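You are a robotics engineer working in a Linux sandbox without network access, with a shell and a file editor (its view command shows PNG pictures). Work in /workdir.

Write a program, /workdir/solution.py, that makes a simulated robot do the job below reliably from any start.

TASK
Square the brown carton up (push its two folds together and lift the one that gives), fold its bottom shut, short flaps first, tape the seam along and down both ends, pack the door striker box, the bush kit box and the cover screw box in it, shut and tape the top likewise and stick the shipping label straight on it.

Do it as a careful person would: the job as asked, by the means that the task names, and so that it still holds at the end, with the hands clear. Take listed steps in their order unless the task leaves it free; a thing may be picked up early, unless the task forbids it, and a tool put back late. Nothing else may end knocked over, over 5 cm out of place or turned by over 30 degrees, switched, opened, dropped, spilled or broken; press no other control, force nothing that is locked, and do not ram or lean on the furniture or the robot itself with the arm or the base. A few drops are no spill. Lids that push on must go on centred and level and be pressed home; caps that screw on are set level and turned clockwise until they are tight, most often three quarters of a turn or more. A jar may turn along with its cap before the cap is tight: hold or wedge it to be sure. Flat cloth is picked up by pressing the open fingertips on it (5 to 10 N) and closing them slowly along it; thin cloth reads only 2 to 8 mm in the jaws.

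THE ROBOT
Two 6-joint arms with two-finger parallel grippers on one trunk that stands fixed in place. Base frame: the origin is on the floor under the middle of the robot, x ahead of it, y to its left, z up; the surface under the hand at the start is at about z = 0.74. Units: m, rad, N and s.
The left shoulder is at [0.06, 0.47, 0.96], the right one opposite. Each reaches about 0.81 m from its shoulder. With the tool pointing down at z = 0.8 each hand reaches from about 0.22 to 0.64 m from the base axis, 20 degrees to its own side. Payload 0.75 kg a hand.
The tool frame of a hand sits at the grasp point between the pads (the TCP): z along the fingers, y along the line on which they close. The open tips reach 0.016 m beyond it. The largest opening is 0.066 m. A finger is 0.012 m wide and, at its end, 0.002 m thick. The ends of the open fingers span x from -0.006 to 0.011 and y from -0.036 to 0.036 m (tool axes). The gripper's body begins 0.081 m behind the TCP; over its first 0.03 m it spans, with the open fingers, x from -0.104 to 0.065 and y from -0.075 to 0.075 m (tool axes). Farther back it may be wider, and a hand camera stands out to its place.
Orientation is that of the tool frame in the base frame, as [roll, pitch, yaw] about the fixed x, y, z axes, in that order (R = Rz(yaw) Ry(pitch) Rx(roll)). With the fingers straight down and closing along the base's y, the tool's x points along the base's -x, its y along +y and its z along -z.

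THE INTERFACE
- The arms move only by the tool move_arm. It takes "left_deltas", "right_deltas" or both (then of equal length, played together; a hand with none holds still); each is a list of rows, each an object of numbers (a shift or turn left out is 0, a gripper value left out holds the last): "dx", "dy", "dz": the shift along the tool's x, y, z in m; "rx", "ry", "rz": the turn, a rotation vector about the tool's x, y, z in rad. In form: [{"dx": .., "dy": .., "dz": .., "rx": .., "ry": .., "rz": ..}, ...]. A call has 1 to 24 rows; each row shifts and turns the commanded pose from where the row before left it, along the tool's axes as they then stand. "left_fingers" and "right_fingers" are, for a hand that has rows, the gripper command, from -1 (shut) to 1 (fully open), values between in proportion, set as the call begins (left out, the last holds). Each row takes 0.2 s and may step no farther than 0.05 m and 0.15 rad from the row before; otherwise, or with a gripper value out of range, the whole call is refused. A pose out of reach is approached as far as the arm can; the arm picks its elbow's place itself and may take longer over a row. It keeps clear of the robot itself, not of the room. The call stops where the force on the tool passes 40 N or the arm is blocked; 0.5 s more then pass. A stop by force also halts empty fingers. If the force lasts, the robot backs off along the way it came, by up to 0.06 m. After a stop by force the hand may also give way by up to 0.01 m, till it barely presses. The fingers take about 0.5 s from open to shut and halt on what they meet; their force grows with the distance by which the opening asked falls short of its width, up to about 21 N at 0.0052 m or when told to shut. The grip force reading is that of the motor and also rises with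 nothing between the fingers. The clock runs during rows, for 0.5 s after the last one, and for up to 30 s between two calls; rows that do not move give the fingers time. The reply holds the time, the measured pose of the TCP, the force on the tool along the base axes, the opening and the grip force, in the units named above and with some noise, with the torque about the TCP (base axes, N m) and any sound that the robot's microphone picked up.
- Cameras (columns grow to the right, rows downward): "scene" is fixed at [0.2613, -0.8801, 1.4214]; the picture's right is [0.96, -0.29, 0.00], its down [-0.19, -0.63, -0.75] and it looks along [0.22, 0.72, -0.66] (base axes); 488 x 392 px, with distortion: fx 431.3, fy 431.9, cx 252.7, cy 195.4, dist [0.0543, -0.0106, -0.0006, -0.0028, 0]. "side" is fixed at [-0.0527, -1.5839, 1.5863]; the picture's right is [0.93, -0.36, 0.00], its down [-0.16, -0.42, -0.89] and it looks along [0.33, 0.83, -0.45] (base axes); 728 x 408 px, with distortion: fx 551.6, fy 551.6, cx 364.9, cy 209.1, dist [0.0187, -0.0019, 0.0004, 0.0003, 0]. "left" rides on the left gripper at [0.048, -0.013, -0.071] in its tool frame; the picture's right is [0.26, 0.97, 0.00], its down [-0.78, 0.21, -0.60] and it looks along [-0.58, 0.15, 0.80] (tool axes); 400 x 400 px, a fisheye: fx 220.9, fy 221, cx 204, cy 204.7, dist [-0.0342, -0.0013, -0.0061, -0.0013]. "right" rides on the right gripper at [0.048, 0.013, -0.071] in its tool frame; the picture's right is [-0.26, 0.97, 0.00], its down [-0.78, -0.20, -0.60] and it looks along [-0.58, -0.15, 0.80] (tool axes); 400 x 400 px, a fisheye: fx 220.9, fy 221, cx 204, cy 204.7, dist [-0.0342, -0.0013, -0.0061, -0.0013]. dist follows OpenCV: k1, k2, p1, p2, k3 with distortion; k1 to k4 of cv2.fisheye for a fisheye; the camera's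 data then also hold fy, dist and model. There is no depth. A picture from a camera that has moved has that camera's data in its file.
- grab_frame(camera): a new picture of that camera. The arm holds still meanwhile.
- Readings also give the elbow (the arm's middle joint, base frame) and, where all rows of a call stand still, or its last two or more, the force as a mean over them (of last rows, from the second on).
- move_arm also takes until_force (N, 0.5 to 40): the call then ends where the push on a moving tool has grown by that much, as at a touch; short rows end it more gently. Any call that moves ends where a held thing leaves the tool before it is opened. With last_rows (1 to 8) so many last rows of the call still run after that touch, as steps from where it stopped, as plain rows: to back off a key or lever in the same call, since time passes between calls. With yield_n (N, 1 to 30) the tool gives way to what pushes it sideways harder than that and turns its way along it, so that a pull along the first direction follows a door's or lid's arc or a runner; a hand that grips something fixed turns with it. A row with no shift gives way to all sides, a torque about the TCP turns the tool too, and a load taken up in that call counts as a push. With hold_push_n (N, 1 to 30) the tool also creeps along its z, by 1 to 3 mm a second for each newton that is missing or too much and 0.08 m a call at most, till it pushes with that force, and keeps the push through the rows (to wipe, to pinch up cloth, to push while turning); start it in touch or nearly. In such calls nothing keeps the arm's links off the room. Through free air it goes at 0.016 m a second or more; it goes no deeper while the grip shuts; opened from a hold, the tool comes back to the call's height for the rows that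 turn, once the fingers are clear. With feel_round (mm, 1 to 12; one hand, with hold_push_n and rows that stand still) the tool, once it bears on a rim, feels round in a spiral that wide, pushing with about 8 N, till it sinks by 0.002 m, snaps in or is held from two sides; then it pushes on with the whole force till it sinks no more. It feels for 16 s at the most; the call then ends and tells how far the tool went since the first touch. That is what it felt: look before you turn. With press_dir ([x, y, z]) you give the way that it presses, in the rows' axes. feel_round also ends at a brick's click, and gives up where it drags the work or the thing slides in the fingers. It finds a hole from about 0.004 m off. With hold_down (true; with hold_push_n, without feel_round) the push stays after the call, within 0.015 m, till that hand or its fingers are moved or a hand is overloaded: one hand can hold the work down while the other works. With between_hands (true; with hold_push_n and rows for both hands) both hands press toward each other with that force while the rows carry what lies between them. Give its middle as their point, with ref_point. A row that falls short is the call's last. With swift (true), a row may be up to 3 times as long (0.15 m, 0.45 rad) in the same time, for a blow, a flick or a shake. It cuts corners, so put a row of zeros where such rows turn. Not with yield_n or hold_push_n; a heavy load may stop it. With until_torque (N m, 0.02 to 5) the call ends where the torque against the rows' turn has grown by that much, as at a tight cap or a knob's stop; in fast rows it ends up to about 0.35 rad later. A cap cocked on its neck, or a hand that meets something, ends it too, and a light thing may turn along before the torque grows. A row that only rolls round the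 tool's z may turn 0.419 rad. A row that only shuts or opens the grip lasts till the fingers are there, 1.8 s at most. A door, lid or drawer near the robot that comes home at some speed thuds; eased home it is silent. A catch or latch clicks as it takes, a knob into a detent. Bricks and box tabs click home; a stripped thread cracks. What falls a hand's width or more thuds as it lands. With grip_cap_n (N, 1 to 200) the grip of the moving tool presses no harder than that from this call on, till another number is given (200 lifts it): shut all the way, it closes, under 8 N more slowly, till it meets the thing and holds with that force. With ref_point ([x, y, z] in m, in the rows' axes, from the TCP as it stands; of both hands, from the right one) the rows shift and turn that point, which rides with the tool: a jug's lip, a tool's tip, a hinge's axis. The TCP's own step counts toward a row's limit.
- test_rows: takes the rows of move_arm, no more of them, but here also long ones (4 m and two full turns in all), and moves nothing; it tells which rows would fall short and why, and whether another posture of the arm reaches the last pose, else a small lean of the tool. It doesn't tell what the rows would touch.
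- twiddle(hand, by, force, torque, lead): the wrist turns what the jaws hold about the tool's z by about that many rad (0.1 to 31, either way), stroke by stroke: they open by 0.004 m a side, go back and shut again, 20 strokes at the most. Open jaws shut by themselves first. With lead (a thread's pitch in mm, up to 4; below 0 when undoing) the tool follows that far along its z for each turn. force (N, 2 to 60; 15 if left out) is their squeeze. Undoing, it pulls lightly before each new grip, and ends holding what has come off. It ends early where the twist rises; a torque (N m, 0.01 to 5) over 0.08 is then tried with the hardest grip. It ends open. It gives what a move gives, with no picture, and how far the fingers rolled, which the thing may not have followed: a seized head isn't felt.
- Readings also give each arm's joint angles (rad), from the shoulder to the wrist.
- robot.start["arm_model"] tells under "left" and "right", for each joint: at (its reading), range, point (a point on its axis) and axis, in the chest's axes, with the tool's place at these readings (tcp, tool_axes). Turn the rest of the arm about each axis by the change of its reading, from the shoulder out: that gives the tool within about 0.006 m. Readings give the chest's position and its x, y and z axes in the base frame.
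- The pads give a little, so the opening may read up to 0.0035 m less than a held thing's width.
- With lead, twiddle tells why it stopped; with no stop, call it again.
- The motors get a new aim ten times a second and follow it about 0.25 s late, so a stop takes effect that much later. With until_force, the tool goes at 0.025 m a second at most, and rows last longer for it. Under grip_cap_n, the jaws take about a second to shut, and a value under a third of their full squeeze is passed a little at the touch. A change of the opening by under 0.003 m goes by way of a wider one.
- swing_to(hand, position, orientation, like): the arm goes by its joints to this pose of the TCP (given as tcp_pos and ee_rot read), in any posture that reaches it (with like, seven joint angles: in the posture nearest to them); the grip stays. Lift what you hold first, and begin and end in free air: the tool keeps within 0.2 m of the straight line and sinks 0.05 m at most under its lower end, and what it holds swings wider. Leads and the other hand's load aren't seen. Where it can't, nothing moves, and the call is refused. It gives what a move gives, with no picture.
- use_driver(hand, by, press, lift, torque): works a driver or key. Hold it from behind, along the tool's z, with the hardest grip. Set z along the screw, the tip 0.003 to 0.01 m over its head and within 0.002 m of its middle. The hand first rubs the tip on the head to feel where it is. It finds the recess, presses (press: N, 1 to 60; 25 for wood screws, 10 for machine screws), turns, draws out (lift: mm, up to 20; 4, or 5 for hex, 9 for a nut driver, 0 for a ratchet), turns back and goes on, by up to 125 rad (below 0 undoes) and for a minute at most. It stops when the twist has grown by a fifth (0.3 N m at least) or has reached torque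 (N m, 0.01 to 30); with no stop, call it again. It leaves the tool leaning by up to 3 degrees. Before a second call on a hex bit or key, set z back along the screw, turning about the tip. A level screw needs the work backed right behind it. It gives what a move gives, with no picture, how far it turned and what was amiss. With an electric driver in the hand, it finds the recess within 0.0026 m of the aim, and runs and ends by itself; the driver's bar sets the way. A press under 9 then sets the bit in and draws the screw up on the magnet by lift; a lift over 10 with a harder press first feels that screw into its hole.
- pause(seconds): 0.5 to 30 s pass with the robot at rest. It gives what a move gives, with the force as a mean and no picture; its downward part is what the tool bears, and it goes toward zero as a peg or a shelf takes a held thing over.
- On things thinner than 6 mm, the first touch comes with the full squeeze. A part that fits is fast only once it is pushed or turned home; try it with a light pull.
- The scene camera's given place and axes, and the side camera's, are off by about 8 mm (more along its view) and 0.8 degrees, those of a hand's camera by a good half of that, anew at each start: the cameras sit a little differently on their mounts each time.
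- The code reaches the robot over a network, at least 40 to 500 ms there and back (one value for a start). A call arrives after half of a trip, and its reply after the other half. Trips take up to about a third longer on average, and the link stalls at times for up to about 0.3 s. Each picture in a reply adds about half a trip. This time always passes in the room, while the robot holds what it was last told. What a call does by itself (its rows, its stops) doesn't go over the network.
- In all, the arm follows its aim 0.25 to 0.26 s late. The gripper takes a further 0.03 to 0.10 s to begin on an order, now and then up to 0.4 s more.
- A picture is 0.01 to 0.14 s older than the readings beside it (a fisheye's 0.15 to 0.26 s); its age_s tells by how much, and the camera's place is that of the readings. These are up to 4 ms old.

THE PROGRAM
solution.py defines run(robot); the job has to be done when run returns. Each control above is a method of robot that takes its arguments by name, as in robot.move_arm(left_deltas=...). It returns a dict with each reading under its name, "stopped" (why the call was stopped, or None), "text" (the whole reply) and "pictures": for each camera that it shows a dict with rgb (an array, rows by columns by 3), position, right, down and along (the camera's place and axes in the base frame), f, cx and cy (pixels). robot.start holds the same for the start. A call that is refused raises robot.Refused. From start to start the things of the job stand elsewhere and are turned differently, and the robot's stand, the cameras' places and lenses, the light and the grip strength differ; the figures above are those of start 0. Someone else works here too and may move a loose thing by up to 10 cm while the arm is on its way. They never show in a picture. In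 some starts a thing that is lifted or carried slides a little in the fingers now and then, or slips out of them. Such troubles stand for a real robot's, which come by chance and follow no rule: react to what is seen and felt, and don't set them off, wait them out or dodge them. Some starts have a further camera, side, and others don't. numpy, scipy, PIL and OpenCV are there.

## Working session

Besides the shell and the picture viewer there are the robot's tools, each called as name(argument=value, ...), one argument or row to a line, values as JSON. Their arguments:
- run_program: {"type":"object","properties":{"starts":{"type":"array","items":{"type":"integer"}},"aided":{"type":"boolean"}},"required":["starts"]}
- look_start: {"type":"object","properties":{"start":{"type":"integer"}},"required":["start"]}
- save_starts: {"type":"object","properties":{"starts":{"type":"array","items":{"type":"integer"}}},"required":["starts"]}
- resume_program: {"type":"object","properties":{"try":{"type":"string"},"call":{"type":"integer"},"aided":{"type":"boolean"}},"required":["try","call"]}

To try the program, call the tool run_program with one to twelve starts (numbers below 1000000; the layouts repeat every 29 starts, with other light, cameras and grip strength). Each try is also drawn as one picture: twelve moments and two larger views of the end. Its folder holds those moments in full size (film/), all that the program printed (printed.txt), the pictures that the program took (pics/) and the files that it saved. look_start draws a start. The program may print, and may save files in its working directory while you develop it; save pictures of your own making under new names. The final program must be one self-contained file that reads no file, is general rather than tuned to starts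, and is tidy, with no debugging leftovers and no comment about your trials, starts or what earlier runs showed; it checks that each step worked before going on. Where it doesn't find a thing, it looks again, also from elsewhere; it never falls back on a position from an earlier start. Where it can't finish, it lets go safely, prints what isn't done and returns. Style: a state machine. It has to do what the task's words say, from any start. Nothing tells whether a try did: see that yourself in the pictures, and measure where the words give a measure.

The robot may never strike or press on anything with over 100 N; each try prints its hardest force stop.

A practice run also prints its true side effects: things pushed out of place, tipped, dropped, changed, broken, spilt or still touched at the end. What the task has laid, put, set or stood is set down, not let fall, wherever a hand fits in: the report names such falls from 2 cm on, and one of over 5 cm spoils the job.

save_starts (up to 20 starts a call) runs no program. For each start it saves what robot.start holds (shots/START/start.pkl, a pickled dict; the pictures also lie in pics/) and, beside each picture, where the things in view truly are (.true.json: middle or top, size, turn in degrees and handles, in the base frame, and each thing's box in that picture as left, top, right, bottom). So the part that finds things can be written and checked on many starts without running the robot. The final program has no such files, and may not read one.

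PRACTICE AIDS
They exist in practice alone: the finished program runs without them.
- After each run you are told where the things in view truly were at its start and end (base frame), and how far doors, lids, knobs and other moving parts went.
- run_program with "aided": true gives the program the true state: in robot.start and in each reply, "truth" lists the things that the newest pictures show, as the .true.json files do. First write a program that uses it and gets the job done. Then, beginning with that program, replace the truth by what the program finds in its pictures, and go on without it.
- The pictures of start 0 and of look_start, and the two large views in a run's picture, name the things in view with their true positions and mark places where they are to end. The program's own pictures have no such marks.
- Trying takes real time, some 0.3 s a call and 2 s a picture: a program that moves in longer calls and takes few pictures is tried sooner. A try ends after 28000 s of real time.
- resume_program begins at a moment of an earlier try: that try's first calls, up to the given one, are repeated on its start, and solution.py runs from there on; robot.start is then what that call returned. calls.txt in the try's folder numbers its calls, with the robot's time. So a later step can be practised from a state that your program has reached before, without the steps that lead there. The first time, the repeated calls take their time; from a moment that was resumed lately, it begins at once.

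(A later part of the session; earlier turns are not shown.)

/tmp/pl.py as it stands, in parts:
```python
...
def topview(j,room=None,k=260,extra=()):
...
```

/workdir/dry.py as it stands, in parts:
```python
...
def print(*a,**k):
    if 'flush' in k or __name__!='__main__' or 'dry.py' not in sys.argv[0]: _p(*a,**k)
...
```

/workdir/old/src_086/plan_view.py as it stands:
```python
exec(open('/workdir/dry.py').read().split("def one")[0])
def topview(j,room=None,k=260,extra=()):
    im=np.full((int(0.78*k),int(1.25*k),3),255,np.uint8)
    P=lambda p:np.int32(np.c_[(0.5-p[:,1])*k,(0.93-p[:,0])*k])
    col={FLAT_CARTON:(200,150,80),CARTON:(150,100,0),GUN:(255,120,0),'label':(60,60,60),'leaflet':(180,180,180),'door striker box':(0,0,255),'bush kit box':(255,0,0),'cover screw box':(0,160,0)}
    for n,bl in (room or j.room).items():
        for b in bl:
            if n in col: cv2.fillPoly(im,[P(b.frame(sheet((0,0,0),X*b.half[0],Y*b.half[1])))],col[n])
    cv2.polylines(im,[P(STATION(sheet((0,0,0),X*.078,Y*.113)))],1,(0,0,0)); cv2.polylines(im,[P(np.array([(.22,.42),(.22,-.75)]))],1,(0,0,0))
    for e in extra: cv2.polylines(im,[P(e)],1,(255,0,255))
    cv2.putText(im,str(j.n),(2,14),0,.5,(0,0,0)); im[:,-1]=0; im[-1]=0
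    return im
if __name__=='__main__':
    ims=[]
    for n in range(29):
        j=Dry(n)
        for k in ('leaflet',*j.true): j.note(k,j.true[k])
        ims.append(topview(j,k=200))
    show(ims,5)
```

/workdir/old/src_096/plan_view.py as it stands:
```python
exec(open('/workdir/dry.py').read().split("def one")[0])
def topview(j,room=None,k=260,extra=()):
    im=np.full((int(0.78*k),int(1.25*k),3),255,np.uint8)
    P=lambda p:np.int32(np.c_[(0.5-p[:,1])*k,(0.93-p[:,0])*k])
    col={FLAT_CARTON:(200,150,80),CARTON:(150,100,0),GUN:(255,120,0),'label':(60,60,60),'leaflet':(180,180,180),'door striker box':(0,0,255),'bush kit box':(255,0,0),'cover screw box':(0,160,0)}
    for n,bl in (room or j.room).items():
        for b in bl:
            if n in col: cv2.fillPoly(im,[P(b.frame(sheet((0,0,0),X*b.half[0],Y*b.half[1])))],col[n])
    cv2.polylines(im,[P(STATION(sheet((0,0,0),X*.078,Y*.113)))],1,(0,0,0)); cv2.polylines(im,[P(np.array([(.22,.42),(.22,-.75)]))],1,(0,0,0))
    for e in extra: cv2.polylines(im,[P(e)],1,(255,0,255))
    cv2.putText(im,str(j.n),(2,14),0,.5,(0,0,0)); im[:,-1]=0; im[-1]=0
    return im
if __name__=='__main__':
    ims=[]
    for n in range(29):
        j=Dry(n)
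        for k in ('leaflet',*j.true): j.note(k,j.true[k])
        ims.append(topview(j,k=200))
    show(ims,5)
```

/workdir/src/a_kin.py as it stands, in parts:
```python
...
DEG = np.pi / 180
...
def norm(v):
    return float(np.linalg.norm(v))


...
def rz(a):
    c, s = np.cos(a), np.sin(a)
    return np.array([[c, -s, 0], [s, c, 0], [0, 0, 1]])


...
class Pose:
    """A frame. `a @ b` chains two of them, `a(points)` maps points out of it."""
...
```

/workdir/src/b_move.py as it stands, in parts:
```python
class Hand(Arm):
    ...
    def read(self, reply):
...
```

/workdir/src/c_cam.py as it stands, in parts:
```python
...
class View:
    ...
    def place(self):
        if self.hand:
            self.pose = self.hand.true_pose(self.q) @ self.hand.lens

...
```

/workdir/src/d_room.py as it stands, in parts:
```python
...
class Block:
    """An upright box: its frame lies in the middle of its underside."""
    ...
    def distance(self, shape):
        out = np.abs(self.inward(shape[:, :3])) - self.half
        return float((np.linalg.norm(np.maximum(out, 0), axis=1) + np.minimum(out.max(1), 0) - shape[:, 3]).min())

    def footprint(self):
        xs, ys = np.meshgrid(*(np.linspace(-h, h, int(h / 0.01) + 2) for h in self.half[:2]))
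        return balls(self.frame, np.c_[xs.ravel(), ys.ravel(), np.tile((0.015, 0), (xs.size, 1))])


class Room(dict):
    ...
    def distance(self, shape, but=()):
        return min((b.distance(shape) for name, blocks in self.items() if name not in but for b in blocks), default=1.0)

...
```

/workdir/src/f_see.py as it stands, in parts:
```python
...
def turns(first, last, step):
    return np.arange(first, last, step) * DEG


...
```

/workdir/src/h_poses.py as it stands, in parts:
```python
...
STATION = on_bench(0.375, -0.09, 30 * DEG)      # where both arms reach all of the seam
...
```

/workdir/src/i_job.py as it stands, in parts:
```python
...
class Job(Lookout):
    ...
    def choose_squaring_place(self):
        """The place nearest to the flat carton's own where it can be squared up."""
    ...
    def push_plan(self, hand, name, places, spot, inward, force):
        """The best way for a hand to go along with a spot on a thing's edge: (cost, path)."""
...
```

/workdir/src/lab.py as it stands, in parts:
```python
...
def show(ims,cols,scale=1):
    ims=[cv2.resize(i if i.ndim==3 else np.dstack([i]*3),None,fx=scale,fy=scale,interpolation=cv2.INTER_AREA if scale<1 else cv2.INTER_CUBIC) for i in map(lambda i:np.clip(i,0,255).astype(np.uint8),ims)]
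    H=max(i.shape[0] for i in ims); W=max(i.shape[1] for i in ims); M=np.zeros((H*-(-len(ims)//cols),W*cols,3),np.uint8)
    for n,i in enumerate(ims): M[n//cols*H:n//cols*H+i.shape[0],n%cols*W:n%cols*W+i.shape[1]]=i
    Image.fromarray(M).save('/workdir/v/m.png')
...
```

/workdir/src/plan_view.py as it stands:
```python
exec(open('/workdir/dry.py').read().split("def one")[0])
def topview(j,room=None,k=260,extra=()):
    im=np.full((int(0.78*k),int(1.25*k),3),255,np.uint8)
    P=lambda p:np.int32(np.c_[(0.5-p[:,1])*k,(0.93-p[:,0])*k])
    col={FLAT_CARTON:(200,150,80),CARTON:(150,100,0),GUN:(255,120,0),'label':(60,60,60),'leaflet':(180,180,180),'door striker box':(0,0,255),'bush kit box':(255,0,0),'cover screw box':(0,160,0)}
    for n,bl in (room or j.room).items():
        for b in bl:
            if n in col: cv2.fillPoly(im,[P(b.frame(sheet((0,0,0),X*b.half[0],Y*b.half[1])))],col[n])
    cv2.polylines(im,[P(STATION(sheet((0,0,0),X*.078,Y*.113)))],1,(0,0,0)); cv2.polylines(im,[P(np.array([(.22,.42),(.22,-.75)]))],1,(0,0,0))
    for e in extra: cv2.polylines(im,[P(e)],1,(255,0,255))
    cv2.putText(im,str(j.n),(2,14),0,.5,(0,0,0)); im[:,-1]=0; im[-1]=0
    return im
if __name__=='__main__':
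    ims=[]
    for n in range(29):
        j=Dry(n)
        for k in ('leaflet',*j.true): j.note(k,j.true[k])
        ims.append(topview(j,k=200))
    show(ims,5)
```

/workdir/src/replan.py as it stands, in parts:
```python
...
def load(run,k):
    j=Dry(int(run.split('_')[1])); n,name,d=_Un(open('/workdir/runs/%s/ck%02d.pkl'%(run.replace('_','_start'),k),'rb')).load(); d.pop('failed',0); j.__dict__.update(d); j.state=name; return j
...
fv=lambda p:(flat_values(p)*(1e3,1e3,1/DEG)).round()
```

```bash
cd /workdir && sed -n 1,260p src/i_job.py
```

```text
# ---------------------------------------------------------------- the job

SLOTS = dict(zip(BOXES, (-0.063, 0.062, 0.0)))
SHUT = (90, 90, 90, 90)
GOALS = ('square the carton up', 'tape the bottom', *(f'pack the {name}' for name in BOXES), 'tape the top',
         'put the tape gun back', 'stick the label on')


class Job(Lookout):
    """The state machine. Each state checks its own result and returns the next state, or raises Trouble."""

    def __init__(self, robot):
        super().__init__(robot)
        self.both = self.left, self.right
        self.goals, self.packed, self.visits, self.setbacks = list(GOALS), [], Counter(), Counter()
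        self.packing_place = self.label_grip = self.box_in_hand = self.failed = None
        self.gun_home = self.gun_grip = self.tipping_place = None
        self.gun_lifted, self.flaps_stuck, self.slides = False, False, 0

    @property
    def top(self):
        return self.places[CARTON] + Z * (self.middle + UPRIGHT)

    def each(self, path, *args):
        return {hand: path(hand, *args) for hand in self.both}

    def cost(self, paths, touching=(), gap=OPEN):
        return sum(self.entry(hand, poses, touching, gap)[1] for hand, poses in paths.items())

    @contextmanager
    def supposing(self, changes):
        """Lets a plan be made for a room in which some things stand elsewhere."""
        room, self.room = self.room, Room({**self.room, **changes})
        try:
            yield
        finally:
            self.room = room

    # ------------------------------------------------------------ getting ready

    def survey(self):
        self.choose_rest(View(self.robot.start['pictures']['scene']))
        self.room['unseen'] = [Block(on_bench(0.6, 0, 0), (0.72, 3, 0.08)), Block(on_bench(0.85, -0.2, 0), (0.4, 0.8, 0.24))]
        self.grip({hand: OPEN for hand in self.both})
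        self.search(FLAT_CARTON, spot_flat)
        self.learn_arms()
        views = [self.picture(camera) for camera in self.fixed]
        for camera, view in zip(self.fixed, views):
            view.pose = self.mounts[camera] = mounting(view, self.places[FLAT_CARTON])
        for name in ('leaflet', GUN, 'label', *BOXES):
            self.search(name, self.spotter(name), views)
        self.margin = 0.025
        for name in (GUN, 'label', *BOXES):
            self.sight(name)
        del self.room['unseen']
        self.packing_place = self.choose_packing_place()
        return self.make_room

    def choose_packing_place(self):
        def cost(place):
            if self.room.space(bulk(CARTON, place)[0]) < 0.02:
                return np.inf
            total = self.cost(self.each(turning_over, STATION, place, self.turning_height(place))) \
                + self.cost(self.each(shifting, place, STATION, UPRIGHT, 0))
            for name, y in SLOTS.items():
                down = slot(place, self.sizes[name], packing_grips(self.sizes[name])[0], y)
                total += self.cost({self.left: [down + Z * 0.2, down]}) + 100 * max(0, self.left.stretch(down + Z * 0.2) - 0.95)
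            return total + 30 * place.apart(STATION)[0] + 3 * place.apart(STATION)[1]

        with self.supposing({name: [] for name in (FLAT_CARTON, *BOXES)}):
            return min((on_bench(x, y, h) for x in (0.31, 0.34) for y in (-0.05, -0.03, 0) for h in turns(-16, 9, 8)), key=cost)

    def turning_height(self, place):
        swept = Block(place @ Pose(X * 0.03), (0.24, 0.26, 0.1))
        return 0.165 if self.room.space(swept, but=[CARTON, FLAT_CARTON]) > 0 else 0.23

    def squaring(self, hand, place):
        ready = lying_hold(hand, place, 2, out=0.012)
        return [ready + Z * 0.06, ready, *(lying_hold(hand, place, a) for a in (2, 30, 72)), *standing_up(hand, place, STANDING)]

    def can_square(self, place, space):
        with self.supposing({name: [] for name in (FLAT_CARTON, *BOXES)}):
            return abs(place.yaw + np.pi / 2) < 16 * DEG and 0.345 < place.p[0] < 0.47 \
                and self.room.space(bulk(FLAT_CARTON, place)[0]) > space and self.cost(self.each(self.squaring, place), ['bench'], 0) < 16

    def choose_squaring_place(self):
        """The place nearest to the flat carton's own where it can be squared up."""
        now = self.places[FLAT_CARTON]
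        if self.can_square(now, 0.008) and self.can_square(now - Y * 0.005, 0):
            return now
        options = [on_bench(x, y, yaw) for x in (0.38, 0.41, 0.44) for y in np.arange(-0.22, -0.02, 0.015) for yaw in turns(-100, -79, 10)]
        options.sort(key=lambda place: place.apart(now)[0] + 0.1 * place.apart(now)[1] + 0.25 * abs(place.yaw + np.pi / 2))
        for slack, place in product((0.015, 0.005), options):
            if all(self.can_square(place + d * slack, 0.015) for d in (-Y, X, Y * 0.5)):
                return place
        raise Trouble('there is no room to square the carton up')

    def sliding_way(self, start, goal):
        """Places by which the flat carton slides to a goal past the things that stay."""
        centre = Pose(X * HALF_WIDE)
        far, turn = (start @ centre).apart(goal @ centre)
        way, count = [start], int(max(far / 0.02, turn / (8 * DEG))) + 1
        for left in range(count, 1, -1):
            wish = (way[-1] @ centre).toward(goal @ centre, 1 / left) @ centre.inv
            way.append(max((wish + vec(x, y, 0) for x, y in product((-0.02, -0.01, 0, 0.01, 0.02), repeat=2)),
                           key=lambda place: 5 * min(self.room.space(bulk(FLAT_CARTON, place)[0], [FLAT_CARTON, *BOXES]), 0.015)
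                           + 5 * min((place @ centre).p[0], 0.36) - place.apart(wish)[0]))
        return way + [goal]

    def make_room(self):
        """Takes the boxes out of the way of the carton and the hands, then slides the flat carton into place."""
        start, goal = self.places[FLAT_CARTON], self.choose_squaring_place()
        way = self.sliding_way(start, goal)
        zone = [bulk(FLAT_CARTON, place)[0].footprint() for place in way] + [Block(STATION, (0.2, 0.33, 0.1)).footprint()]
        zone += [Block(STATION.toward(self.packing_place, s), (0.2, 0.29, 0.1)).footprint() for s in (0.5, 1)]
        zone += [self.shape(hand, hand.solve(lying_hold(hand, goal, a, out=0.012)), 0) for hand in self.both for a in (2, 72)]
        zone = np.vstack(zone)
        in_the_way = [name for name in BOXES if self.room[name][0].distance(zone) < 0.008]
        if self.park(in_the_way + [name for name in self.awkward_boxes() if name not in in_the_way], zone):
            return self.make_room
        if in_the_way:
            raise Trouble(f'the {in_the_way[0]} cannot be put aside')
        if goal is start:
            return self.square_up
        self.slide(way)
        return self.make_room

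    def best_grip(self, hand, name, place, grips):
        """The grip that suits a box at a place best: (cost, grip)."""
        def cost(grip):
            path = [place @ grip + Z * 0.06, place @ grip]
            return self.cost({hand: path}, ['bench', name], self.jaws(name)) + 60 * max(0, hand.stretch(path[0]) - 0.95) \
                + 10 * abs(grip.R[0, 1]) + 40 * abs(grip(TIP)[0]) + 2 * grip.R[2, 2]

        if self.room['label'][1].distance(Block(place, self.sizes[name]).footprint()) < 0.004:
            return np.inf, None
        return min(((cost(grip), grip) for grip in grips(self.sizes[name])), key=first)

    def jaws(self, name):
        return min(OPEN, self.sizes[name][1] + 0.022)

    def packable(self, name, place, gone=()):
        with self.supposing({**{n: [] for n in (FLAT_CARTON, name, *gone)}, CARTON: [Block(self.packing_place, (0.18, 0.25, 0.18))]}):
            return self.best_grip(self.left, name, place, packing_grips)[0] < 2.5

    def awkward_boxes(self):
        """The boxes that the left hand could not pack from where they stand, in whatever order."""
        gone = list(self.packed)
        for name in (*BOXES, *BOXES):
            if name not in gone and self.packable(name, self.places[name], gone):
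                gone.append(name)
        return [name for name in BOXES if name not in gone]

    def parking_places(self, name, zone):
        def space(place):
            block = Block(place, self.sizes[name] + (0, 0.02, 0))
            ground = block.footprint()
            return min(block.distance(zone), self.room.space(block, [name]), ground[:, 0].min() - 0.235, 0.42 - ground[:, 1].max())

        options = [on_bench(x, y, yaw) for x in np.arange(0.3, 0.59, 0.02) for y in np.arange(0.1, 0.37, 0.02) for yaw in turns(-90, 1, 45)]
        spaces = [(space(place), place) for place in options]
        spaces.sort(key=lambda s: s[1].apart(self.places[name])[0] - 10 * min(s[0], 0.04))
        free = [place for room, place in spaces if room > 0.01]
        yield from (place for place in free if self.packable(name, place, BOXES))
        if self.room[name][0].distance(zone) < 0.008:
            yield from free

    def passing_places(self, name, _zone):
        """Free places, on the bench or on the flat carton, from which the left hand can take a box over."""
        flat = self.places[FLAT_CARTON]
        for yaw, y, x in product((-20, 20, 55, 90), np.arange(0.06, -0.21, -0.03), (0.36, 0.32, 0.4, 0.44, 0.52)):
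            place = on_bench(x, y, yaw * DEG)
            if flat and (np.abs(flat.inv(place.p) - X * HALF_WIDE) < (0.155, 0.095, 1)).all():
                place += Z * 0.011
            elif self.room.space(Block(place, self.sizes[name]), [name]) < 0.02:
                continue
            if max(norm(place.p - hand.shoulder) for hand in self.both) < 0.72 \
                    and self.best_grip(self.left, name, place, fetching_grips)[0] < 6:
                yield place

    def park(self, names, zone):
        """Moves one of some boxes to a better place; False if none can be moved.
        One that only the right hand reaches is passed over first, one that is hemmed in is shoved free."""
        hemmed_in = list(names)
        for hand, places in ((self.left, self.parking_places), (self.right, self.passing_places)):
            plans = [(*self.best_grip(hand, name, self.places[name], fetching_grips), name) for name in hemmed_in]
            for _, grip, name in sorted((plan for plan in plans if plan[0] < np.inf), key=first):
                if hand is self.left:
                    hemmed_in.remove(name)
                held = aligned(grip)
                for goal in (place @ Pose(R=rz(turn)) for place in places(name, zone) for turn in (0, np.pi)):
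                    if self.cost({hand: [goal @ held + Z * 0.07, goal @ held]}, ['bench', FLAT_CARTON, name], self.jaws(name)) < 3:
                        self.pick(hand, name, lambda size: [grip])
                        self.set_down(hand, name, goal, held)
                        return True
        return any(self.shove_free(name) for name in hemmed_in)

    def set_down(self, hand, name, goal, grip):
        self.enter({hand: [goal @ grip + Z * 0.07, goal @ grip]}, ['bench', FLAT_CARTON])
        self.go({hand: [goal @ grip + Z * 0.015, (goal @ grip).pushing(-2 * Z)]}, 0.08)
        self.release(hand, self.jaws(name))
        self.note(name, goal)
        self.go({hand: goal @ grip + Z * 0.06})

    def shove_free(self, name):
        """Shoves a box to where there is more room; False if it cannot be done."""
        def space(place):
            block = Block(place, self.sizes[name])
            return min(self.room.space(block, [name]), 0.025) + min(self.room['label'][0].distance(block.footprint()), 0.08) \
                - 0.2 * norm(place.p - STATION.p - Y * 0.2)

        now = space(self.sight(name))
        return self.push(name, self.shoving_plans(name, np.zeros(3), self.sizes[name] / 2, lambda end: space(end) - now))

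    def pick(self, hand, name, grips):
        """Takes a box after a last look from close by, and returns the hand's pose in the box's frame."""
        for place in self.approaches(hand, name):
            cost, grip = self.best_grip(hand, name, place, grips)
            if cost == np.inf:
                raise Trouble(f'the {name} cannot be gripped where it is')
            self.enter({hand: [place @ grip + Z * 0.06, place @ grip]}, ['bench', name], {hand: OPEN})
        place, size = self.places[name], self.sizes[name]
        self.go({hand: place @ grip + Z * 0.03}, grips={hand: self.jaws(name)})
        self.settle(hand)
        self.go({hand: place @ grip}, 0.06)
        self.grip({hand: 0})
        if abs(hand.gap - size[1] + 0.001) > 0.005:
            raise Trouble(f'the fingers missed the {name}')
        grip = aligned(grip)
        ends = [vec(s * (size[0] - size[1]) / 2, 0, size[2] / 2) for s in (-1, 1)]
        hand.carry(balls(grip.inv, rod(*ends, size[1] * 0.55, 3)), (0.15, grip.inv(0, 0, 0)))
        self.room[name], self.box_in_hand = [], (hand, name, place, grip)
        self.go({hand: hand.aim + Z * 0.06})
        return grip

    def release(self, hand, gap):
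        hand.push, self.box_in_hand = np.zeros(3), None
        hand.carry()
        self.grip({hand: gap})

    def push_plan(self, hand, name, places, spot, inward, force):
        """The best way for a hand to go along with a spot on a thing's edge: (cost, path)."""
        if max(norm(place(spot) - hand.shoulder) for place in places) < 0.79:
            for dip, roll in LOW_AIMS:
                path = edge_push(hand, places, spot, inward, dip, roll, force)
                if path and max(map(hand.stretch, path)) < 0.985:
                    cost = self.cost({hand: path}, ['bench', name], 0)
                    if cost < 4:
                        return cost, path
        return np.inf, None

    def clamping_plans(self, way, force):
        """Ways to take the flat carton along between two hands on opposite edges, as far as they reach."""
        grips = [(axis, a, b) for axis, span in ((0, 0.09), (1, 0.15)) for a in np.arange(-span, span + 0.01, 0.03)
                 for b in (a, a - 0.06, a + 0.06) if abs(b) < span + 0.01]
        for count in range(len(way), 1, -2):
            places, options = way[:count], []
            for (axis, a, b), sign in product(grips, (1, -1)):
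```

```bash
cd /workdir && grep -v '^  #' runs/097_start113/out.txt | cut -c1-220 | head -120
```

```text
[1] survey #0 t0 r0
  learnt (-3,1)0.1 (-10,-2,-6,39,26,38,2,3,-2,-5,6,-6,1,4,-3,-2) (-7,1,-8,34,17,15,-2,-2,-2,3,2,-1,3,2,7,-1)
[2] make_room #78 t139 r126
[3] make_room #94 t166 r149
[4] make_room #110 t195 r173
[5] make_room #125 t223 r196
make_room: the bush kit box cannot be put aside
   at Trouble [('make_room', 124)]
[6] trouble #134
[7] recover #134 t231 r207
[8] make_room #146 t247 r220
make_room: the bush kit box cannot be put aside
   at Trouble [('make_room', 124)]
[9] trouble #155
[10] recover #155 t256 r231
[11] make_room #166 t267 r240
make_room: the bush kit box cannot be put aside
   at Trouble [('make_room', 124)]
[12] trouble #175
[13] recover #175 t276 r252
[14] make_room #186 t287 r260
make_room: the bush kit box cannot be put aside
   at Trouble [('make_room', 124)]
[15] trouble #195
[16] recover #195 t296 r272
[17] make_room #206 t307 r280
[18] give_up #206 t307 r280
END t317 r287 left: 8
```

```bash
cd /workdir && sed -n 260,530p src/i_job.py
```

```text
            for (axis, a, b), sign in product(grips, (1, -1)):
                out, along = np.eye(3)[axis] * sign, np.eye(3)[1 - axis]
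                edge = out * (FLAT_HALF - 0.003)
                spots = X * HALF_WIDE + edge + along * a, X * HALF_WIDE - edge + along * b
                in_slot = axis and min(abs(abs(a) - 0.035), abs(abs(b) - 0.035)) < 0.015
                if not in_slot and all(place(spots[0])[1] > place(spots[1])[1] - 0.03 for place in places):
                    far = max(norm(place(spot) - hand.shoulder) for place in places for hand, spot in zip(self.both, spots))
                    options.append((max(far, 0.7) + 0.2 * abs(a - b) + 0.1 * abs(a + b) + 0.02 * axis, spots, out))
            for _, spots, out in sorted(options, key=first)[:12]:
                paths = {hand: self.push_plan(hand, FLAT_CARTON, places, spot, out * hand.sign, force)[1]
                         for hand, spot in zip(self.both, spots)}
                if all(paths.values()):
                    yield paths, places[-1]

    def shoving_plans(self, name, middle, half, gain):
        """Ways to shove a thing straight ahead with one hand, those that gain most first."""
        place, options = self.places[name], []
        room = min(self.room.space(Block(place @ Pose(middle), half * 2), [name]), 0.008)
        for quarter, slant, far in product(turns(0, 360, 90), turns(-24, 25, 12), (0.06, 0.04, 0.02)):
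            inward, ahead = rz(quarter) @ X, rz(quarter + slant) @ X
            end = place @ Pose(ahead * far)
            if gain(end) > 0.005 and self.room.space(Block(end @ Pose(middle), half * 2), [name]) >= room - 0.001:
                spot = middle - ahead * abs(half @ inward) / np.cos(slant)
                options.append((0.02 * abs(slant) - gain(end), end, spot, inward))
        for (_, end, spot, inward), hand in product(sorted(options, key=first), self.both):
            path = self.push_plan(hand, name, [place, end], spot, inward, 0.5)[1]
            if path:
                yield {hand: path}, end

    def push(self, name, plans):
        """Carries out the first of some plans to push a thing; False if there is none."""
        paths, end = next(plans, (None, None))
        if paths:
            self.enter(paths, ['bench', name], {hand: 0 for hand in paths})
            self.go({hand: path[1] + Z * 0.006 for hand, path in paths.items()}, 0.08)
            self.settle(*paths)
            self.go({hand: path[1:] for hand, path in paths.items()}, 0.05)
            self.note(name, end)
            self.grip({hand: OPEN for hand in paths})
            self.sight(name)
        return bool(paths)

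    def slide(self, way):
        """Slides the flat carton along a way; where two hands cannot take it, one shoves it toward them.
        Each time that it has to be done again, the hands squeeze a little harder."""
        middle = X * HALF_WIDE
        handy = STATION.p + vec(0.04, -0.04, 0)

        def gain(end):
            return norm(way[0](middle) - handy) - norm(end(middle) - handy)

        self.slides += 1
        clamping = self.clamping_plans(way, min(3 + 1.5 * self.slides, 9))
        if not self.push(FLAT_CARTON, chain(clamping, self.shoving_plans(FLAT_CARTON, middle, FLAT_HALF, gain))):
            raise Trouble('the flat carton is out of reach')

    # ------------------------------------------------------------ squaring up

    def held_opening(self):
        """How far the carton is open, in degrees, from the distance between the fingers in its two folds."""
        half = norm(self.left.at(TIP) - self.right.at(TIP)) / 2 - 0.0015
        return np.arccos(np.clip((half ** 2 - HALF_LONG ** 2 - HALF_WIDE ** 2) / (2 * HALF_LONG * HALF_WIDE), -1, 1)) / DEG

    def push_folds(self, place, offset):
        """Pushes the two folds together and lifts the one that gives.
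        It gives only where the fingers bear level with the creases, so they first feel for the bench."""
        def holds(*args, **more):
            return {hand: lying_hold(hand, place, *args, **more) + Z * lift[hand] for hand in self.both}

        lift = {hand: BENCH + 0.001 - lying_hold(hand, place, 2)(TIP)[2] for hand in self.both}
        self.go({hand: [pose + Z * 0.006, pose.pushing(-5 * Z)] for hand, pose in holds(2, out=0.012).items()}, 0.06)
        lift = {hand: hand.at(TIP)[2] - BENCH + more for hand, more in zip(self.both, (-0.001, offset - 0.002))}
        levels = {hand: pose(TIP)[2] for hand, pose in holds(2).items()}
        for _ in range(4):
            self.go(holds(2, out=0.008), 0.05)
            self.go(holds(2, 3), 0.03)
            miss = {hand: hand.at(TIP)[2] - level for hand, level in levels.items()}
            print('   miss', *('%.1f' % (m * 1e3) for m in miss.values()))  # DEV
            if abs(miss[self.right]) < 0.0007 and abs(miss[self.left]) < 0.001:
                break
            lift = {hand: lift[hand] - 0.8 * miss[hand] for hand in self.both}
        self.go({hand: [holds(2, force)[hand] for force in (8, 14, 19)] for hand in self.both})
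        for opening, force in SQUARING:
            self.go(holds(opening, force), 0.05)
            print('%.0f' % self.held_opening(), end=' \n'[opening == 72])  # DEV
            if opening >= 30 and self.held_opening() > opening + 16:
                raise Trouble('the fingers have slipped off the folds')
            if opening == 30 and self.held_opening() < 22:
                self.go({hand: [holds(2, 12)[hand], holds(2, 3)[hand], holds(2, out=0.012)[hand]] for hand in self.both}, 0.05)
                raise Trouble('the carton stays flat')

    def square_up(self):
        place = self.places[FLAT_CARTON]
        with self.supposing({FLAT_CARTON: []}):
            self.enter(self.each(self.squaring, place), ['bench'], {hand: 0 for hand in self.both})
        if not self.measure(FLAT_CARTON, [self.picture(camera) for camera in (LEFT, RIGHT, 'scene')]):
            self.sight(FLAT_CARTON)
        if self.places[FLAT_CARTON].apart(place)[0] > 0.008:
            return self.make_room
        place = self.places[FLAT_CARTON]
        self.push_folds(place, (0.0005, 0.002, -0.001, 0.0012)[self.setbacks['square_up'] % 4])
        self.note(FLAT_CARTON, None)
        self.go(self.each(standing_up, place, STANDING), 0.08)
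        self.middle, self.opening = BOTTOM_UP, np.pi / 2
        self.note(CARTON, STANDING)
        return self.break_creases

    def break_creases(self):
        """Bends the walls on past square, so far that they spring back to it."""
        asked = 90
        while self.held_opening() < 124 and asked < 155:
            asked += min(15, 128 - self.held_opening())
            self.go(self.each(standing_hold, STANDING, asked, 3), 0.04)
        self.wait(3)
        self.go({hand: [standing_hold(hand, STANDING, a) for a in (120, 105, 90)] + [standing_hold(hand, STANDING, 90, out=0.035)]
                 for hand in self.both}, 0.04)
        self.go({hand: hand.aim + Z * 0.04 for hand in self.both}, grips={hand: OPEN for hand in self.both})
        return self.set_at_station

    def set_at_station(self):
        for _ in range(3):
            place = self.sight_carton((0, 0, 0, 0))
            self.achieve('square the carton up')
            if place.near(STATION, 0.012, 4):
                return self.fold_short_flaps
            self.shift_carton(STATION)
        raise Trouble('the carton does not come to stand where it can be taped')

    def shift_carton(self, end):
        self.clamp_along(self.each(shifting, self.places[CARTON], end, self.middle, 10 if self.packed else 6), end)

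    def clamp_along(self, paths, end, right_gap=OPEN):
        with self.supposing({CARTON: []}):
            goals = self.entries(paths)
        self.grip({self.left: OPEN, self.right: right_gap})
        self.travel(goals)
        self.go({hand: path[1] for hand, path in paths.items()})
        self.settle(*self.both)
        self.go({hand: path[2:-5] for hand, path in paths.items()}, 0.055)
        self.move({hand: path[-5:-3] for hand, path in paths.items()}, 0.04)       # a stop means that the carton is down
        self.move({hand: path[-3:] for hand, path in paths.items()}, 0.055)
        self.note(CARTON, end)

    # ------------------------------------------------------------ folding shut

    def fold_short_flaps(self):
        """Both at once, and far down, so that they stay nearly level."""
        top = self.top
        paths = {hand: [short_flap(hand, top, 0, 0.035)] + [short_flap(hand, top, a) for a in (*range(0, 121, 15), 133)]
                 for hand in self.both}
        self.grip({hand: 0 for hand in self.both})
        with self.supposing({CARTON: []}):
            goals = self.entries(paths)
        self.travel(goals)
        self.go({hand: path[1:] for hand, path in paths.items()}, 0.07)
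        self.wait(10)
        self.snap()  # DEV
        self.go({hand: path[-2:4:-1] + [path[5] + Z * 0.07 - top.R @ Y * hand.sign * 0.08] for hand, path in paths.items()}, 0.08)
        self.grip({hand: OPEN for hand in self.both})
        self.sight_carton((0, 82, 0, 82))
        return self.fold_long_flaps

    def fold_long_flaps(self):
        top, left, right = self.top, self.left, self.right
        self.grip({left: 0.04, right: OPEN})
        with self.supposing({CARTON: []}):
            goals = self.entries({right: [wedge(top, 0.12), wedge(top, 0)], left: pinching(left, top)})
        self.travel(goals)
        self.go({left: pinching(left, top)[1:3], right: [wedge(top, 0.06), wedge(top, 0.025)]}, 0.1)
        self.settle(left, right)
        self.take_flap(left)
        self.snap()  # DEV
        self.go({right: wedge(top, -0.018)}, 0.05)
        self.go({left: [pinch(left, top, a).pushing(-3 * Z) for a in (15, 30, 45, 55)]}, 0.08)
        self.snap()  # DEV
        self.go({right: wedge(top, 0.12)}, 0.1, {right: 0.04})
        self.go({left: [pinch(left, top, a).pushing(-3 * Z) for a in (70, 80)]}, 0.08)
        with self.supposing({CARTON: []}):
            goals = self.entries({right: pinching(right, top)})
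        self.travel(goals)
        self.go({right: pinching(right, top)[1:3]}, 0.1)
        self.settle(right)
        self.take_flap(right)
        angles = (15, 30, 45, 60, 70, 80)
        self.go({right: [pinch(right, top, a).pushing(-Z) for a in angles],
                 left: [pinch(left, top, 80).pushing(-3 * Z * (1 - a / 80)) for a in angles]}, 0.08)
        self.wait(4)
        self.snap()  # DEV
        self.go({left: [pinch(left, top, a) for a in (68, 55)]}, 0.1)
        self.grip({left: 0.02})
        self.go({left: [pinch(left, top, 48, 0.05), pinch(left, top, 48, 0.06) + Z * 0.05]}, 0.1)
        self.flaps = vec(45, 85, 80, 85) * DEG
        self.note(CARTON, self.places[CARTON])
        self.enter({left: [seam_hold(top, 35, 0.03) + Z * 0.03, seam_hold(top, 90), side_hold(top)]}, [CARTON], {left: OPEN})
        self.go({left: seam_hold(top, 35, 0.03)})
        self.go({left: [seam_hold(top, a, 0, force) for a, force in ((45, 0), (60, 3), (75, 5), (80, 5))]}, 0.05)
        self.snap()  # DEV
        self.grip({right: 0.008})
        self.go({right: pinch(right, top, 78, 0.06)}, 0.1)
        self.go({left: seam_hold(top, 90, 0, 15), right: pinch(right, top, 78, 0.1) + Z * 0.05}, 0.06)
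        return self.take_gun

    def take_flap(self, hand):
        self.grip({hand: 0})
        print('   flap gap', hand.gap)  # DEV
        if not 0.001 < hand.gap < 0.008:
            raise Trouble('the fingers missed the flap')

    # ------------------------------------------------------------ taping

    def roller(self, y, z, tilt, push=(0, 0, 0)):
        return (gun_on_seam(self.top, y, z, tilt) @ self.gun_grip).pushing(self.top.R @ push)

    def roller_at(self):
        return self.top.inv(self.right.at(self.right.bears_at))

    @contextmanager
    def level_wrist(self):
        """Keeps the right forearm from rolling while the wrist passes through straight."""
        self.right.stride[3] = 0.01
        try:
            yield
        finally:
            self.right.stride[3] = self.right.stride[0]

    def choose_tipping_place(self):
        """Where the lying gun can be rolled onto its roll by bending the wrist alone."""
        def cost(option):
            heading, far, lying = option
            with self.level_wrist():
                effort = self.cost({self.right: [tipped(lying, a) @ GUN_GRIP for a in range(0, 91, 15)]}, ['bench', GUN], 0.02)
            gun = balls(lying, GUN_BALLS)
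            space = min(self.room.distance(gun, ['bench', GUN]), Block(STATION, (0.16, 0.6, 0.1)).distance(gun))
            return effort + abs(heading + 15) / 10 + 30 * abs(far - 0.53) + 500 * max(0, 0.015 - space)

        foot = vec(*self.right.foot(self.right.shoulder)[:2], BENCH + GUN_HEIGHT + GUN_GRIP.p[2])
        return min(((heading, far, put(GUN_GRIP.p, foot + rz(heading * DEG) @ X * far, rz((heading + 92) * DEG)))
                    for heading in (-38, -32, -25, -15, -5) for far in (0.5, 0.53)), key=cost)[2]

    def gun_posture(self, pose):
        for turn in turns(0, 41, 4):
            for q in self.right.solutions(Pose(pose.p, rz(turn) @ pose.R)):
                if q[4] > 0 and q[5] > 0:
                    return q
        raise Trouble('the tape gun is out of reach')

    def bear_gun(self, lifted):
        inward = self.gun_grip.inv
        load = (0.65, inward(0.01, 0, 0)) if lifted else (0.2, np.zeros(3))
        self.right.carry(balls(inward, GUN_BALLS), load, inward(ROLLER if lifted else HUB))
        self.gun_lifted = lifted

    def grip_gun(self):
        """Grips the lying gun by its handle after a last look from close by, and returns its frame."""
        right = self.right
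        self.grip({right: OPEN})
        for place in self.approaches(right, GUN):
            self.travel({right: self.gun_posture((place + Z * (GUN_HEIGHT + 0.09)) @ GUN_GRIP)})
        gun = self.places[GUN] + Z * GUN_HEIGHT
        self.go({right: [gun @ GUN_GRIP + Z * 0.06, gun @ GUN_GRIP]}, 0.08, {right: 0.05})
        self.settle(right)
        self.grip({right: 0})
        if abs(right.gap - 0.02) > 0.005:
            raise Trouble('the fingers missed the tape gun')
        self.gun_grip, self.room[GUN] = GUN_GRIP + (gun.inv(right.at.p) - GUN_GRIP.p) * (1, 0, 1), []
        self.bear_gun(False)
        return gun

    def leave_gun(self, gun):
        self.release(self.right, 0.05)
        self.note(GUN, on_bench(*flat_values(gun)))
```

```bash
cd /workdir && ls runs/097_start113 runs/097_start113/pics | head -80; cat src/replan.py
```

```text
runs/097_start113:
calls.txt
ck01.pkl
ck02.pkl
ck03.pkl
ck04.pkl
ck05.pkl
ck06.pkl
ck07.pkl
ck08.pkl
ck09.pkl
ck10.pkl
ck11.pkl
ck12.pkl
ck13.pkl
ck14.pkl
ck15.pkl
ck16.pkl
ck17.pkl
ck18.pkl
film
film.png
log.pkl
out.txt
pics
printed.txt
solution.py

runs/097_start113/pics:
000_left.json
000_left.png
000_right.json
000_right.png
000_scene.json
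000_scene.png
000_side.json
000_side.png
005_scene.json
005_scene.png
008_left.json
008_left.png
012_left.json
012_left.png
016_left.json
016_left.png
022_left.json
022_left.png
026_left.json
026_left.png
031_left.json
031_left.png
035_left.json
035_left.png
043_right.json
043_right.png
047_right.json
047_right.png
052_right.json
052_right.png
057_right.json
057_right.png
064_right.json
064_right.png
069_right.json
069_right.png
074_right.json
074_right.png
079_scene.json
079_scene.png
080_side.json
080_side.png
083_right.json
083_right.png
087_left.json
087_left.png
090_left.json
090_left.png
094_left.json
094_left.png
097_left.json
exec(open('/workdir/src/plan_view.py').read().split("if __name__")[0]); print=_p
class _Un(pickle.Unpickler):
    def persistent_load(s,n): return globals()[n]
def load(run,k):
    j=Dry(int(run.split('_')[1])); n,name,d=_Un(open('/workdir/runs/%s/ck%02d.pkl'%(run.replace('_','_start'),k),'rb')).load(); d.pop('failed',0); j.__dict__.update(d); j.state=name; return j
Dev=Dry
fv=lambda p:(flat_values(p)*(1e3,1e3,1/DEG)).round()
```

```bash
cd /workdir && ls runs/097_start113/film; sed -n 1,80p src/plan_view.py | cut -c1-200
```

```text
00_0s.png
01_21s.png
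02_40s.png
03_66s.png
04_86s.png
05_116s.png
06_137s.png
07_173s.png
08_203s.png
09_243s.png
10_273s.png
11_317s.png
exec(open('/workdir/dry.py').read().split("def one")[0])
def topview(j,room=None,k=260,extra=()):
    im=np.full((int(0.78*k),int(1.25*k),3),255,np.uint8)
    P=lambda p:np.int32(np.c_[(0.5-p[:,1])*k,(0.93-p[:,0])*k])
    col={FLAT_CARTON:(200,150,80),CARTON:(150,100,0),GUN:(255,120,0),'label':(60,60,60),'leaflet':(180,180,180),'door striker box':(0,0,255),'bush kit box':(255,0,0),'cover screw box':(0,160,0)}
    for n,bl in (room or j.room).items():
        for b in bl:
            if n in col: cv2.fillPoly(im,[P(b.frame(sheet((0,0,0),X*b.half[0],Y*b.half[1])))],col[n])
    cv2.polylines(im,[P(STATION(sheet((0,0,0),X*.078,Y*.113)))],1,(0,0,0)); cv2.polylines(im,[P(np.array([(.22,.42),(.22,-.75)]))],1,(0,0,0))
    for e in extra: cv2.polylines(im,[P(e)],1,(255,0,255))
    cv2.putText(im,str(j.n),(2,14),0,.5,(0,0,0)); im[:,-1]=0; im[-1]=0
    return im
if __name__=='__main__':
    ims=[]
    for n in range(29):
        j=Dry(n)
        for k in ('leaflet',*j.true): j.note(k,j.true[k])
        ims.append(topview(j,k=200))
    show(ims,5)
```

View /workdir/runs/097_start113/film.png

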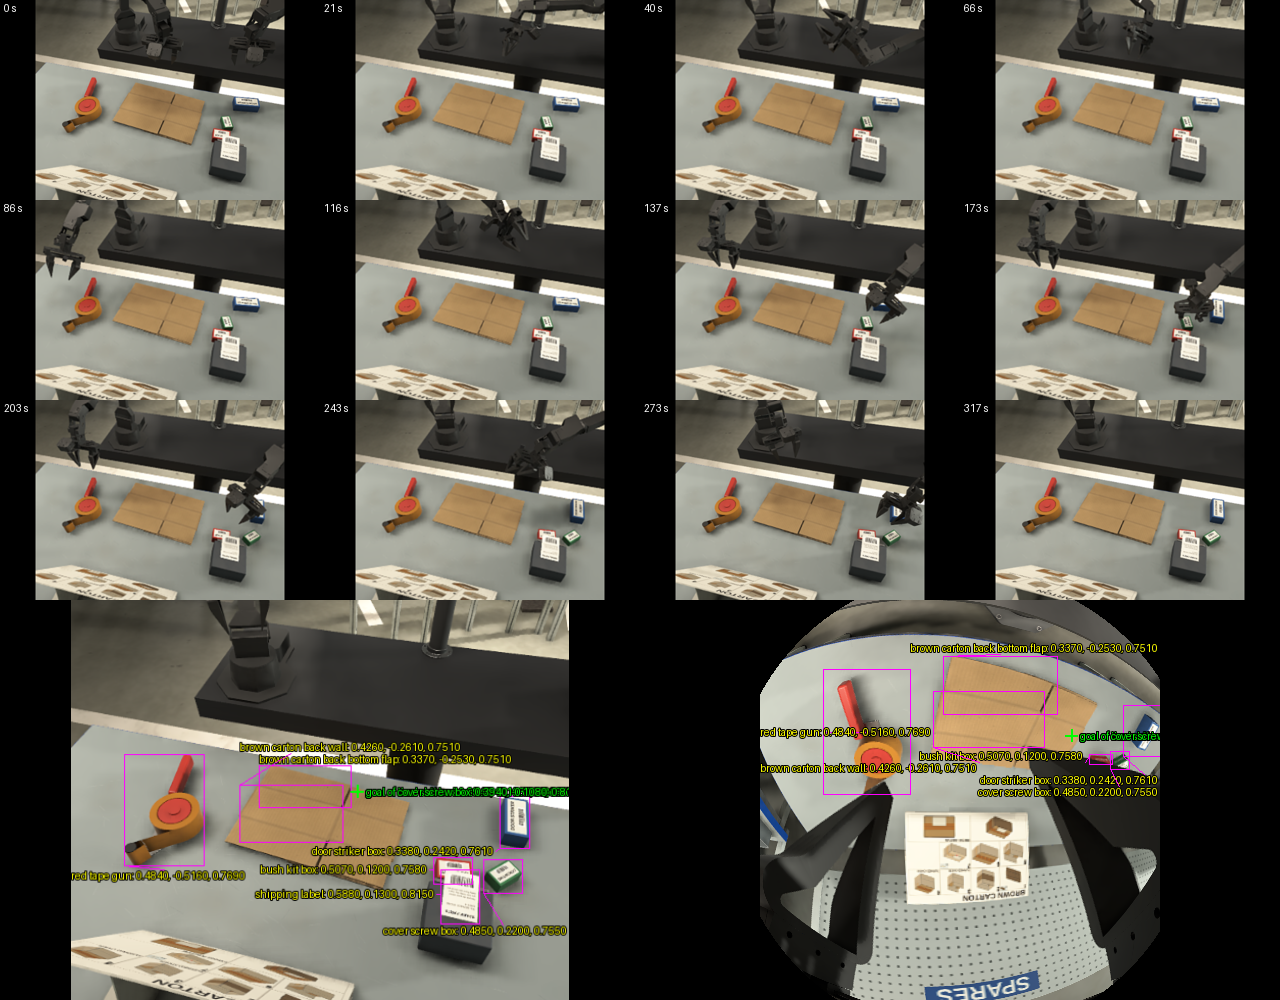

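```bash
cd /workdir && export OMP_NUM_THREADS=1 OPENBLAS_NUM_THREADS=1 && cat > /tmp/a.py <<'E'
import sys; sys.argv=['x']
exec(open('/workdir/src/replan.py').read())
ims=[]
for k in (2,5):
    j=load('097_113',k)
    print(j.state,{n:fv(p) for n,p in j.places.items() if p is not None}, {n:(s*1e3).round() for n,s in j.sizes.items()})
    ims.append(topview(j,k=500))
    goal=j.choose_squaring_place(); print('goal',fv(goal))
    name='bush kit box'
    print('label dist',j.room['label'][1].distance(Block(j.places[name], j.sizes[name]).footprint()), j.room['label'][0].distance(Block(j.places[name], j.sizes[name]).footprint()))
    def space(place):
        block = Block(place, j.sizes[name])
        return min(j.room.space(block, [name]), 0.025) + min(j.room['label'][0].distance(block.footprint()), 0.08) - 0.2 * norm(place.p - STATION.p - Y * 0.2)
    now=space(j.places[name]); place=j.places[name]; half=j.sizes[name]/2
    room = min(j.room.space(Block(place, half * 2), [name]), 0.008); print('room',room)
    for quarter, slant, far in product(turns(0, 360, 90), turns(-24, 25, 12), (0.06, 0.04, 0.02)):
        inward, ahead = rz(quarter) @ X, rz(quarter + slant) @ X
        end = place @ Pose(ahead * far)
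        g=space(end)-now; sp=j.room.space(Block(end, half * 2), [name])
        if g>0.005:
            spot = - ahead * abs(half @ inward) / np.cos(slant)
            print(round(quarter/DEG),round(slant/DEG),far,round(g,3),round(sp,3),[round(j.push_plan(h,name,[place,end],spot,inward,0.5)[0],1) for h in j.both] if sp>=room-0.001 else '')
show(ims,2)
E
python3 /tmp/a.py; grep -n "LOW_AIMS\|def edge_push" -A12 src/h_poses.py | head -60; grep -n "def bulk" -A32 src/*.py
```

```text
make_room {'flat carton': array([ 435., -111.,  -95.]), 'leaflet': array([ 773., -220.,   -3.]), 'tape gun': array([ 482., -514.,   10.]), 'label': array([584., 130.,  -0.]), 'door striker box': array([308., 193.,  99.]), 'bush kit box': array([508.,  98.,  93.]), 'cover screw box': array([434., 117.,  19.])} {'door striker box': array([110.,  52.,  42.]), 'bush kit box': array([70., 48., 36.]), 'cover screw box': array([60., 40., 30.])}
goal [ 435. -111.  -95.]
label dist 0.0020942988271578505 0.02503608577291274
room 0.0020942988271578505
0 12 0.06 0.019 0.005 [inf, inf]
0 12 0.04 0.018 0.009 [inf, inf]
0 12 0.02 0.01 0.006 [inf, np.float64(1.9)]
0 24 0.06 0.021 -0.007 
0 24 0.04 0.019 0.0 
0 24 0.02 0.016 0.008 [inf, np.float64(1.9)]
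90 -24 0.06 0.049 -0.015 
90 -24 0.04 0.03 -0.012 
90 -24 0.02 0.02 0.0 
90 -12 0.06 0.051 -0.014 
90 -12 0.04 0.03 -0.015 
90 -12 0.02 0.019 -0.002 
90 0 0.06 0.05 -0.015 
90 0 0.04 0.032 -0.013 
90 0 0.02 0.018 -0.004 
90 12 0.06 0.049 -0.015 
90 12 0.04 0.029 -0.015 
90 12 0.02 0.018 -0.003 
90 24 0.06 0.051 -0.011 
90 24 0.04 0.027 -0.013 
90 24 0.02 0.02 0.001 
180 -24 0.06 0.032 0.009 [inf, inf]
180 -24 0.04 0.027 0.012 [inf, inf]
180 -24 0.02 0.014 0.007 [inf, inf]
180 -12 0.06 0.016 0.007 [inf, inf]
180 -12 0.04 0.016 0.011 [inf, inf]
180 -12 0.02 0.008 0.006 [np.float64(2.6), inf]
make_room {'flat carton': array([ 435., -111.,  -95.]), 'leaflet': array([ 773., -220.,   -3.]), 'tape gun': array([ 482., -514.,   10.]), 'label': array([584., 130.,  -0.]), 'door striker box': array([340., 240.,   0.]), 'bush kit box': array([504., 120.,  98.]), 'cover screw box': array([480., 220., -45.])} {'door striker box': array([110.,  52.,  42.]), 'bush kit box': array([70., 48., 36.]), 'cover screw box': array([60., 40., 30.])}
goal [ 435. -111.  -95.]
label dist 0.0036675783810701384 0.025282149258612774
room 0.0036675783810701384
0 12 0.04 0.01 -0.001 
0 12 0.02 0.012 0.008 [inf, inf]
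0 24 0.06 0.017 -0.014 
0 24 0.04 0.017 -0.003 
0 24 0.02 0.02 0.012 [inf, inf]
90 -24 0.06 0.084 0.022 [inf, inf]
90 -24 0.04 0.058 0.016 [inf, inf]
90 -24 0.02 0.04 0.021 [inf, inf]
90 -12 0.06 0.088 0.032 [inf, inf]
90 -12 0.04 0.068 0.024 [inf, inf]
90 -12 0.02 0.043 0.023 [inf, inf]
90 0 0.06 0.088 0.042 [inf, inf]
90 0 0.04 0.069 0.032 [inf, inf]
90 0 0.02 0.044 0.023 [inf, inf]
90 12 0.06 0.087 0.051 [inf, inf]
90 12 0.04 0.067 0.04 [inf, inf]
90 12 0.02 0.041 0.022 [inf, inf]
90 24 0.06 0.083 0.051 [inf, inf]
90 24 0.04 0.062 0.04 [inf, inf]
90 24 0.02 0.038 0.021 [inf, inf]
180 -24 0.06 0.045 0.028 [inf, inf]
180 -24 0.04 0.031 0.02 [inf, inf]
180 -24 0.02 0.015 0.012 [inf, inf]
180 -12 0.06 0.02 0.015 [inf, inf]
180 -12 0.04 0.013 0.011 [inf, inf]
180 -12 0.02 0.006 0.008 [inf, inf]
16:LOW_AIMS = ((85, 0), (85, 90), (85, -90), (65, 90), (65, -90), (60, 0), (50, 90), (50, -90), (40, 0))     # dip, roll
17-FLAT_HALF = vec(HALF_LONG + HALF_WIDE, LONG_HINGE + FLAP, 0)
18-
19-
20-def own_end(hand, frame):
21-    """A carton's frame, turned so that y points to this hand's end."""
22-    return frame @ Pose(R=rz(0 if hand.side == LEFT else np.pi))
23-
24-
25-def end_corner(dip):
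26-    """The edge of the fingertips that leads when the hand dips."""
27-    return TIP + X * (-0.006 if dip > 0 else 0.011)
28-
--
41:def edge_push(hand, places, spot, inward, dip, roll, force):
42-    """Fingers that come down beside a spot on the edge of a thing and go along with it through some places."""
43-    turned = [(place(spot), place.R @ inward) for place in places]
44-    poses = [nudging(point, way, aim(hand.heading(point), dip, roll)) for point, way in turned]
45-    if None in poses:
46-        return None
47-    before, after = poses[0] - turned[0][1] * 0.01, poses[-1] - turned[-1][1] * 0.008
48-    return [before + Z * 0.05, before, poses[0], *(pose.pushing(way * force) for pose, (_, way) in zip(poses, turned)),
49-            poses[-1], after, after + Z * 0.07]
50-
51-
52-def fold_hold(hand, frame, opening, slant, force=0.0, out=0.0):
53-    """Shut fingers in the crease of one fold; `slant` is their angle to the long walls, in degrees."""
src/e_shapes.py:91:def bulk(name, place, height=0.18):
src/e_shapes.py-92-    """The room that a thing takes up."""
src/e_shapes.py-93-    parts = {FLAT_CARTON: [(HALF_WIDE, 0, (0.37, 0.252, 0.012))], CARTON: [(0, 0, (0.157, 0.227, height))],
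src/e_shapes.py-94-             GUN: [(-0.09, -0.018, (0.125, 0.024, 0.046)), (0.028, 0.009, (0.12, 0.1, 0.058)), (0.11, -0.035, (0.09, 0.06, 0.058))],
src/e_shapes.py-95-             'label': [(FEEDER_SET, 0, FEEDER), (-0.035, 0, (0.03, LABEL[1], FEEDER[2]))],
src/e_shapes.py-96-             'leaflet': [(0.095 + 0.018 * k, 0, (0.19 - 0.036 * k, 0.42, 0.067 * (k + 1))) for k in range(4)]}
src/e_shapes.py-97-    return [Block(place @ Pose((x, y, 0)), size) for x, y, size in parts[name]]
```

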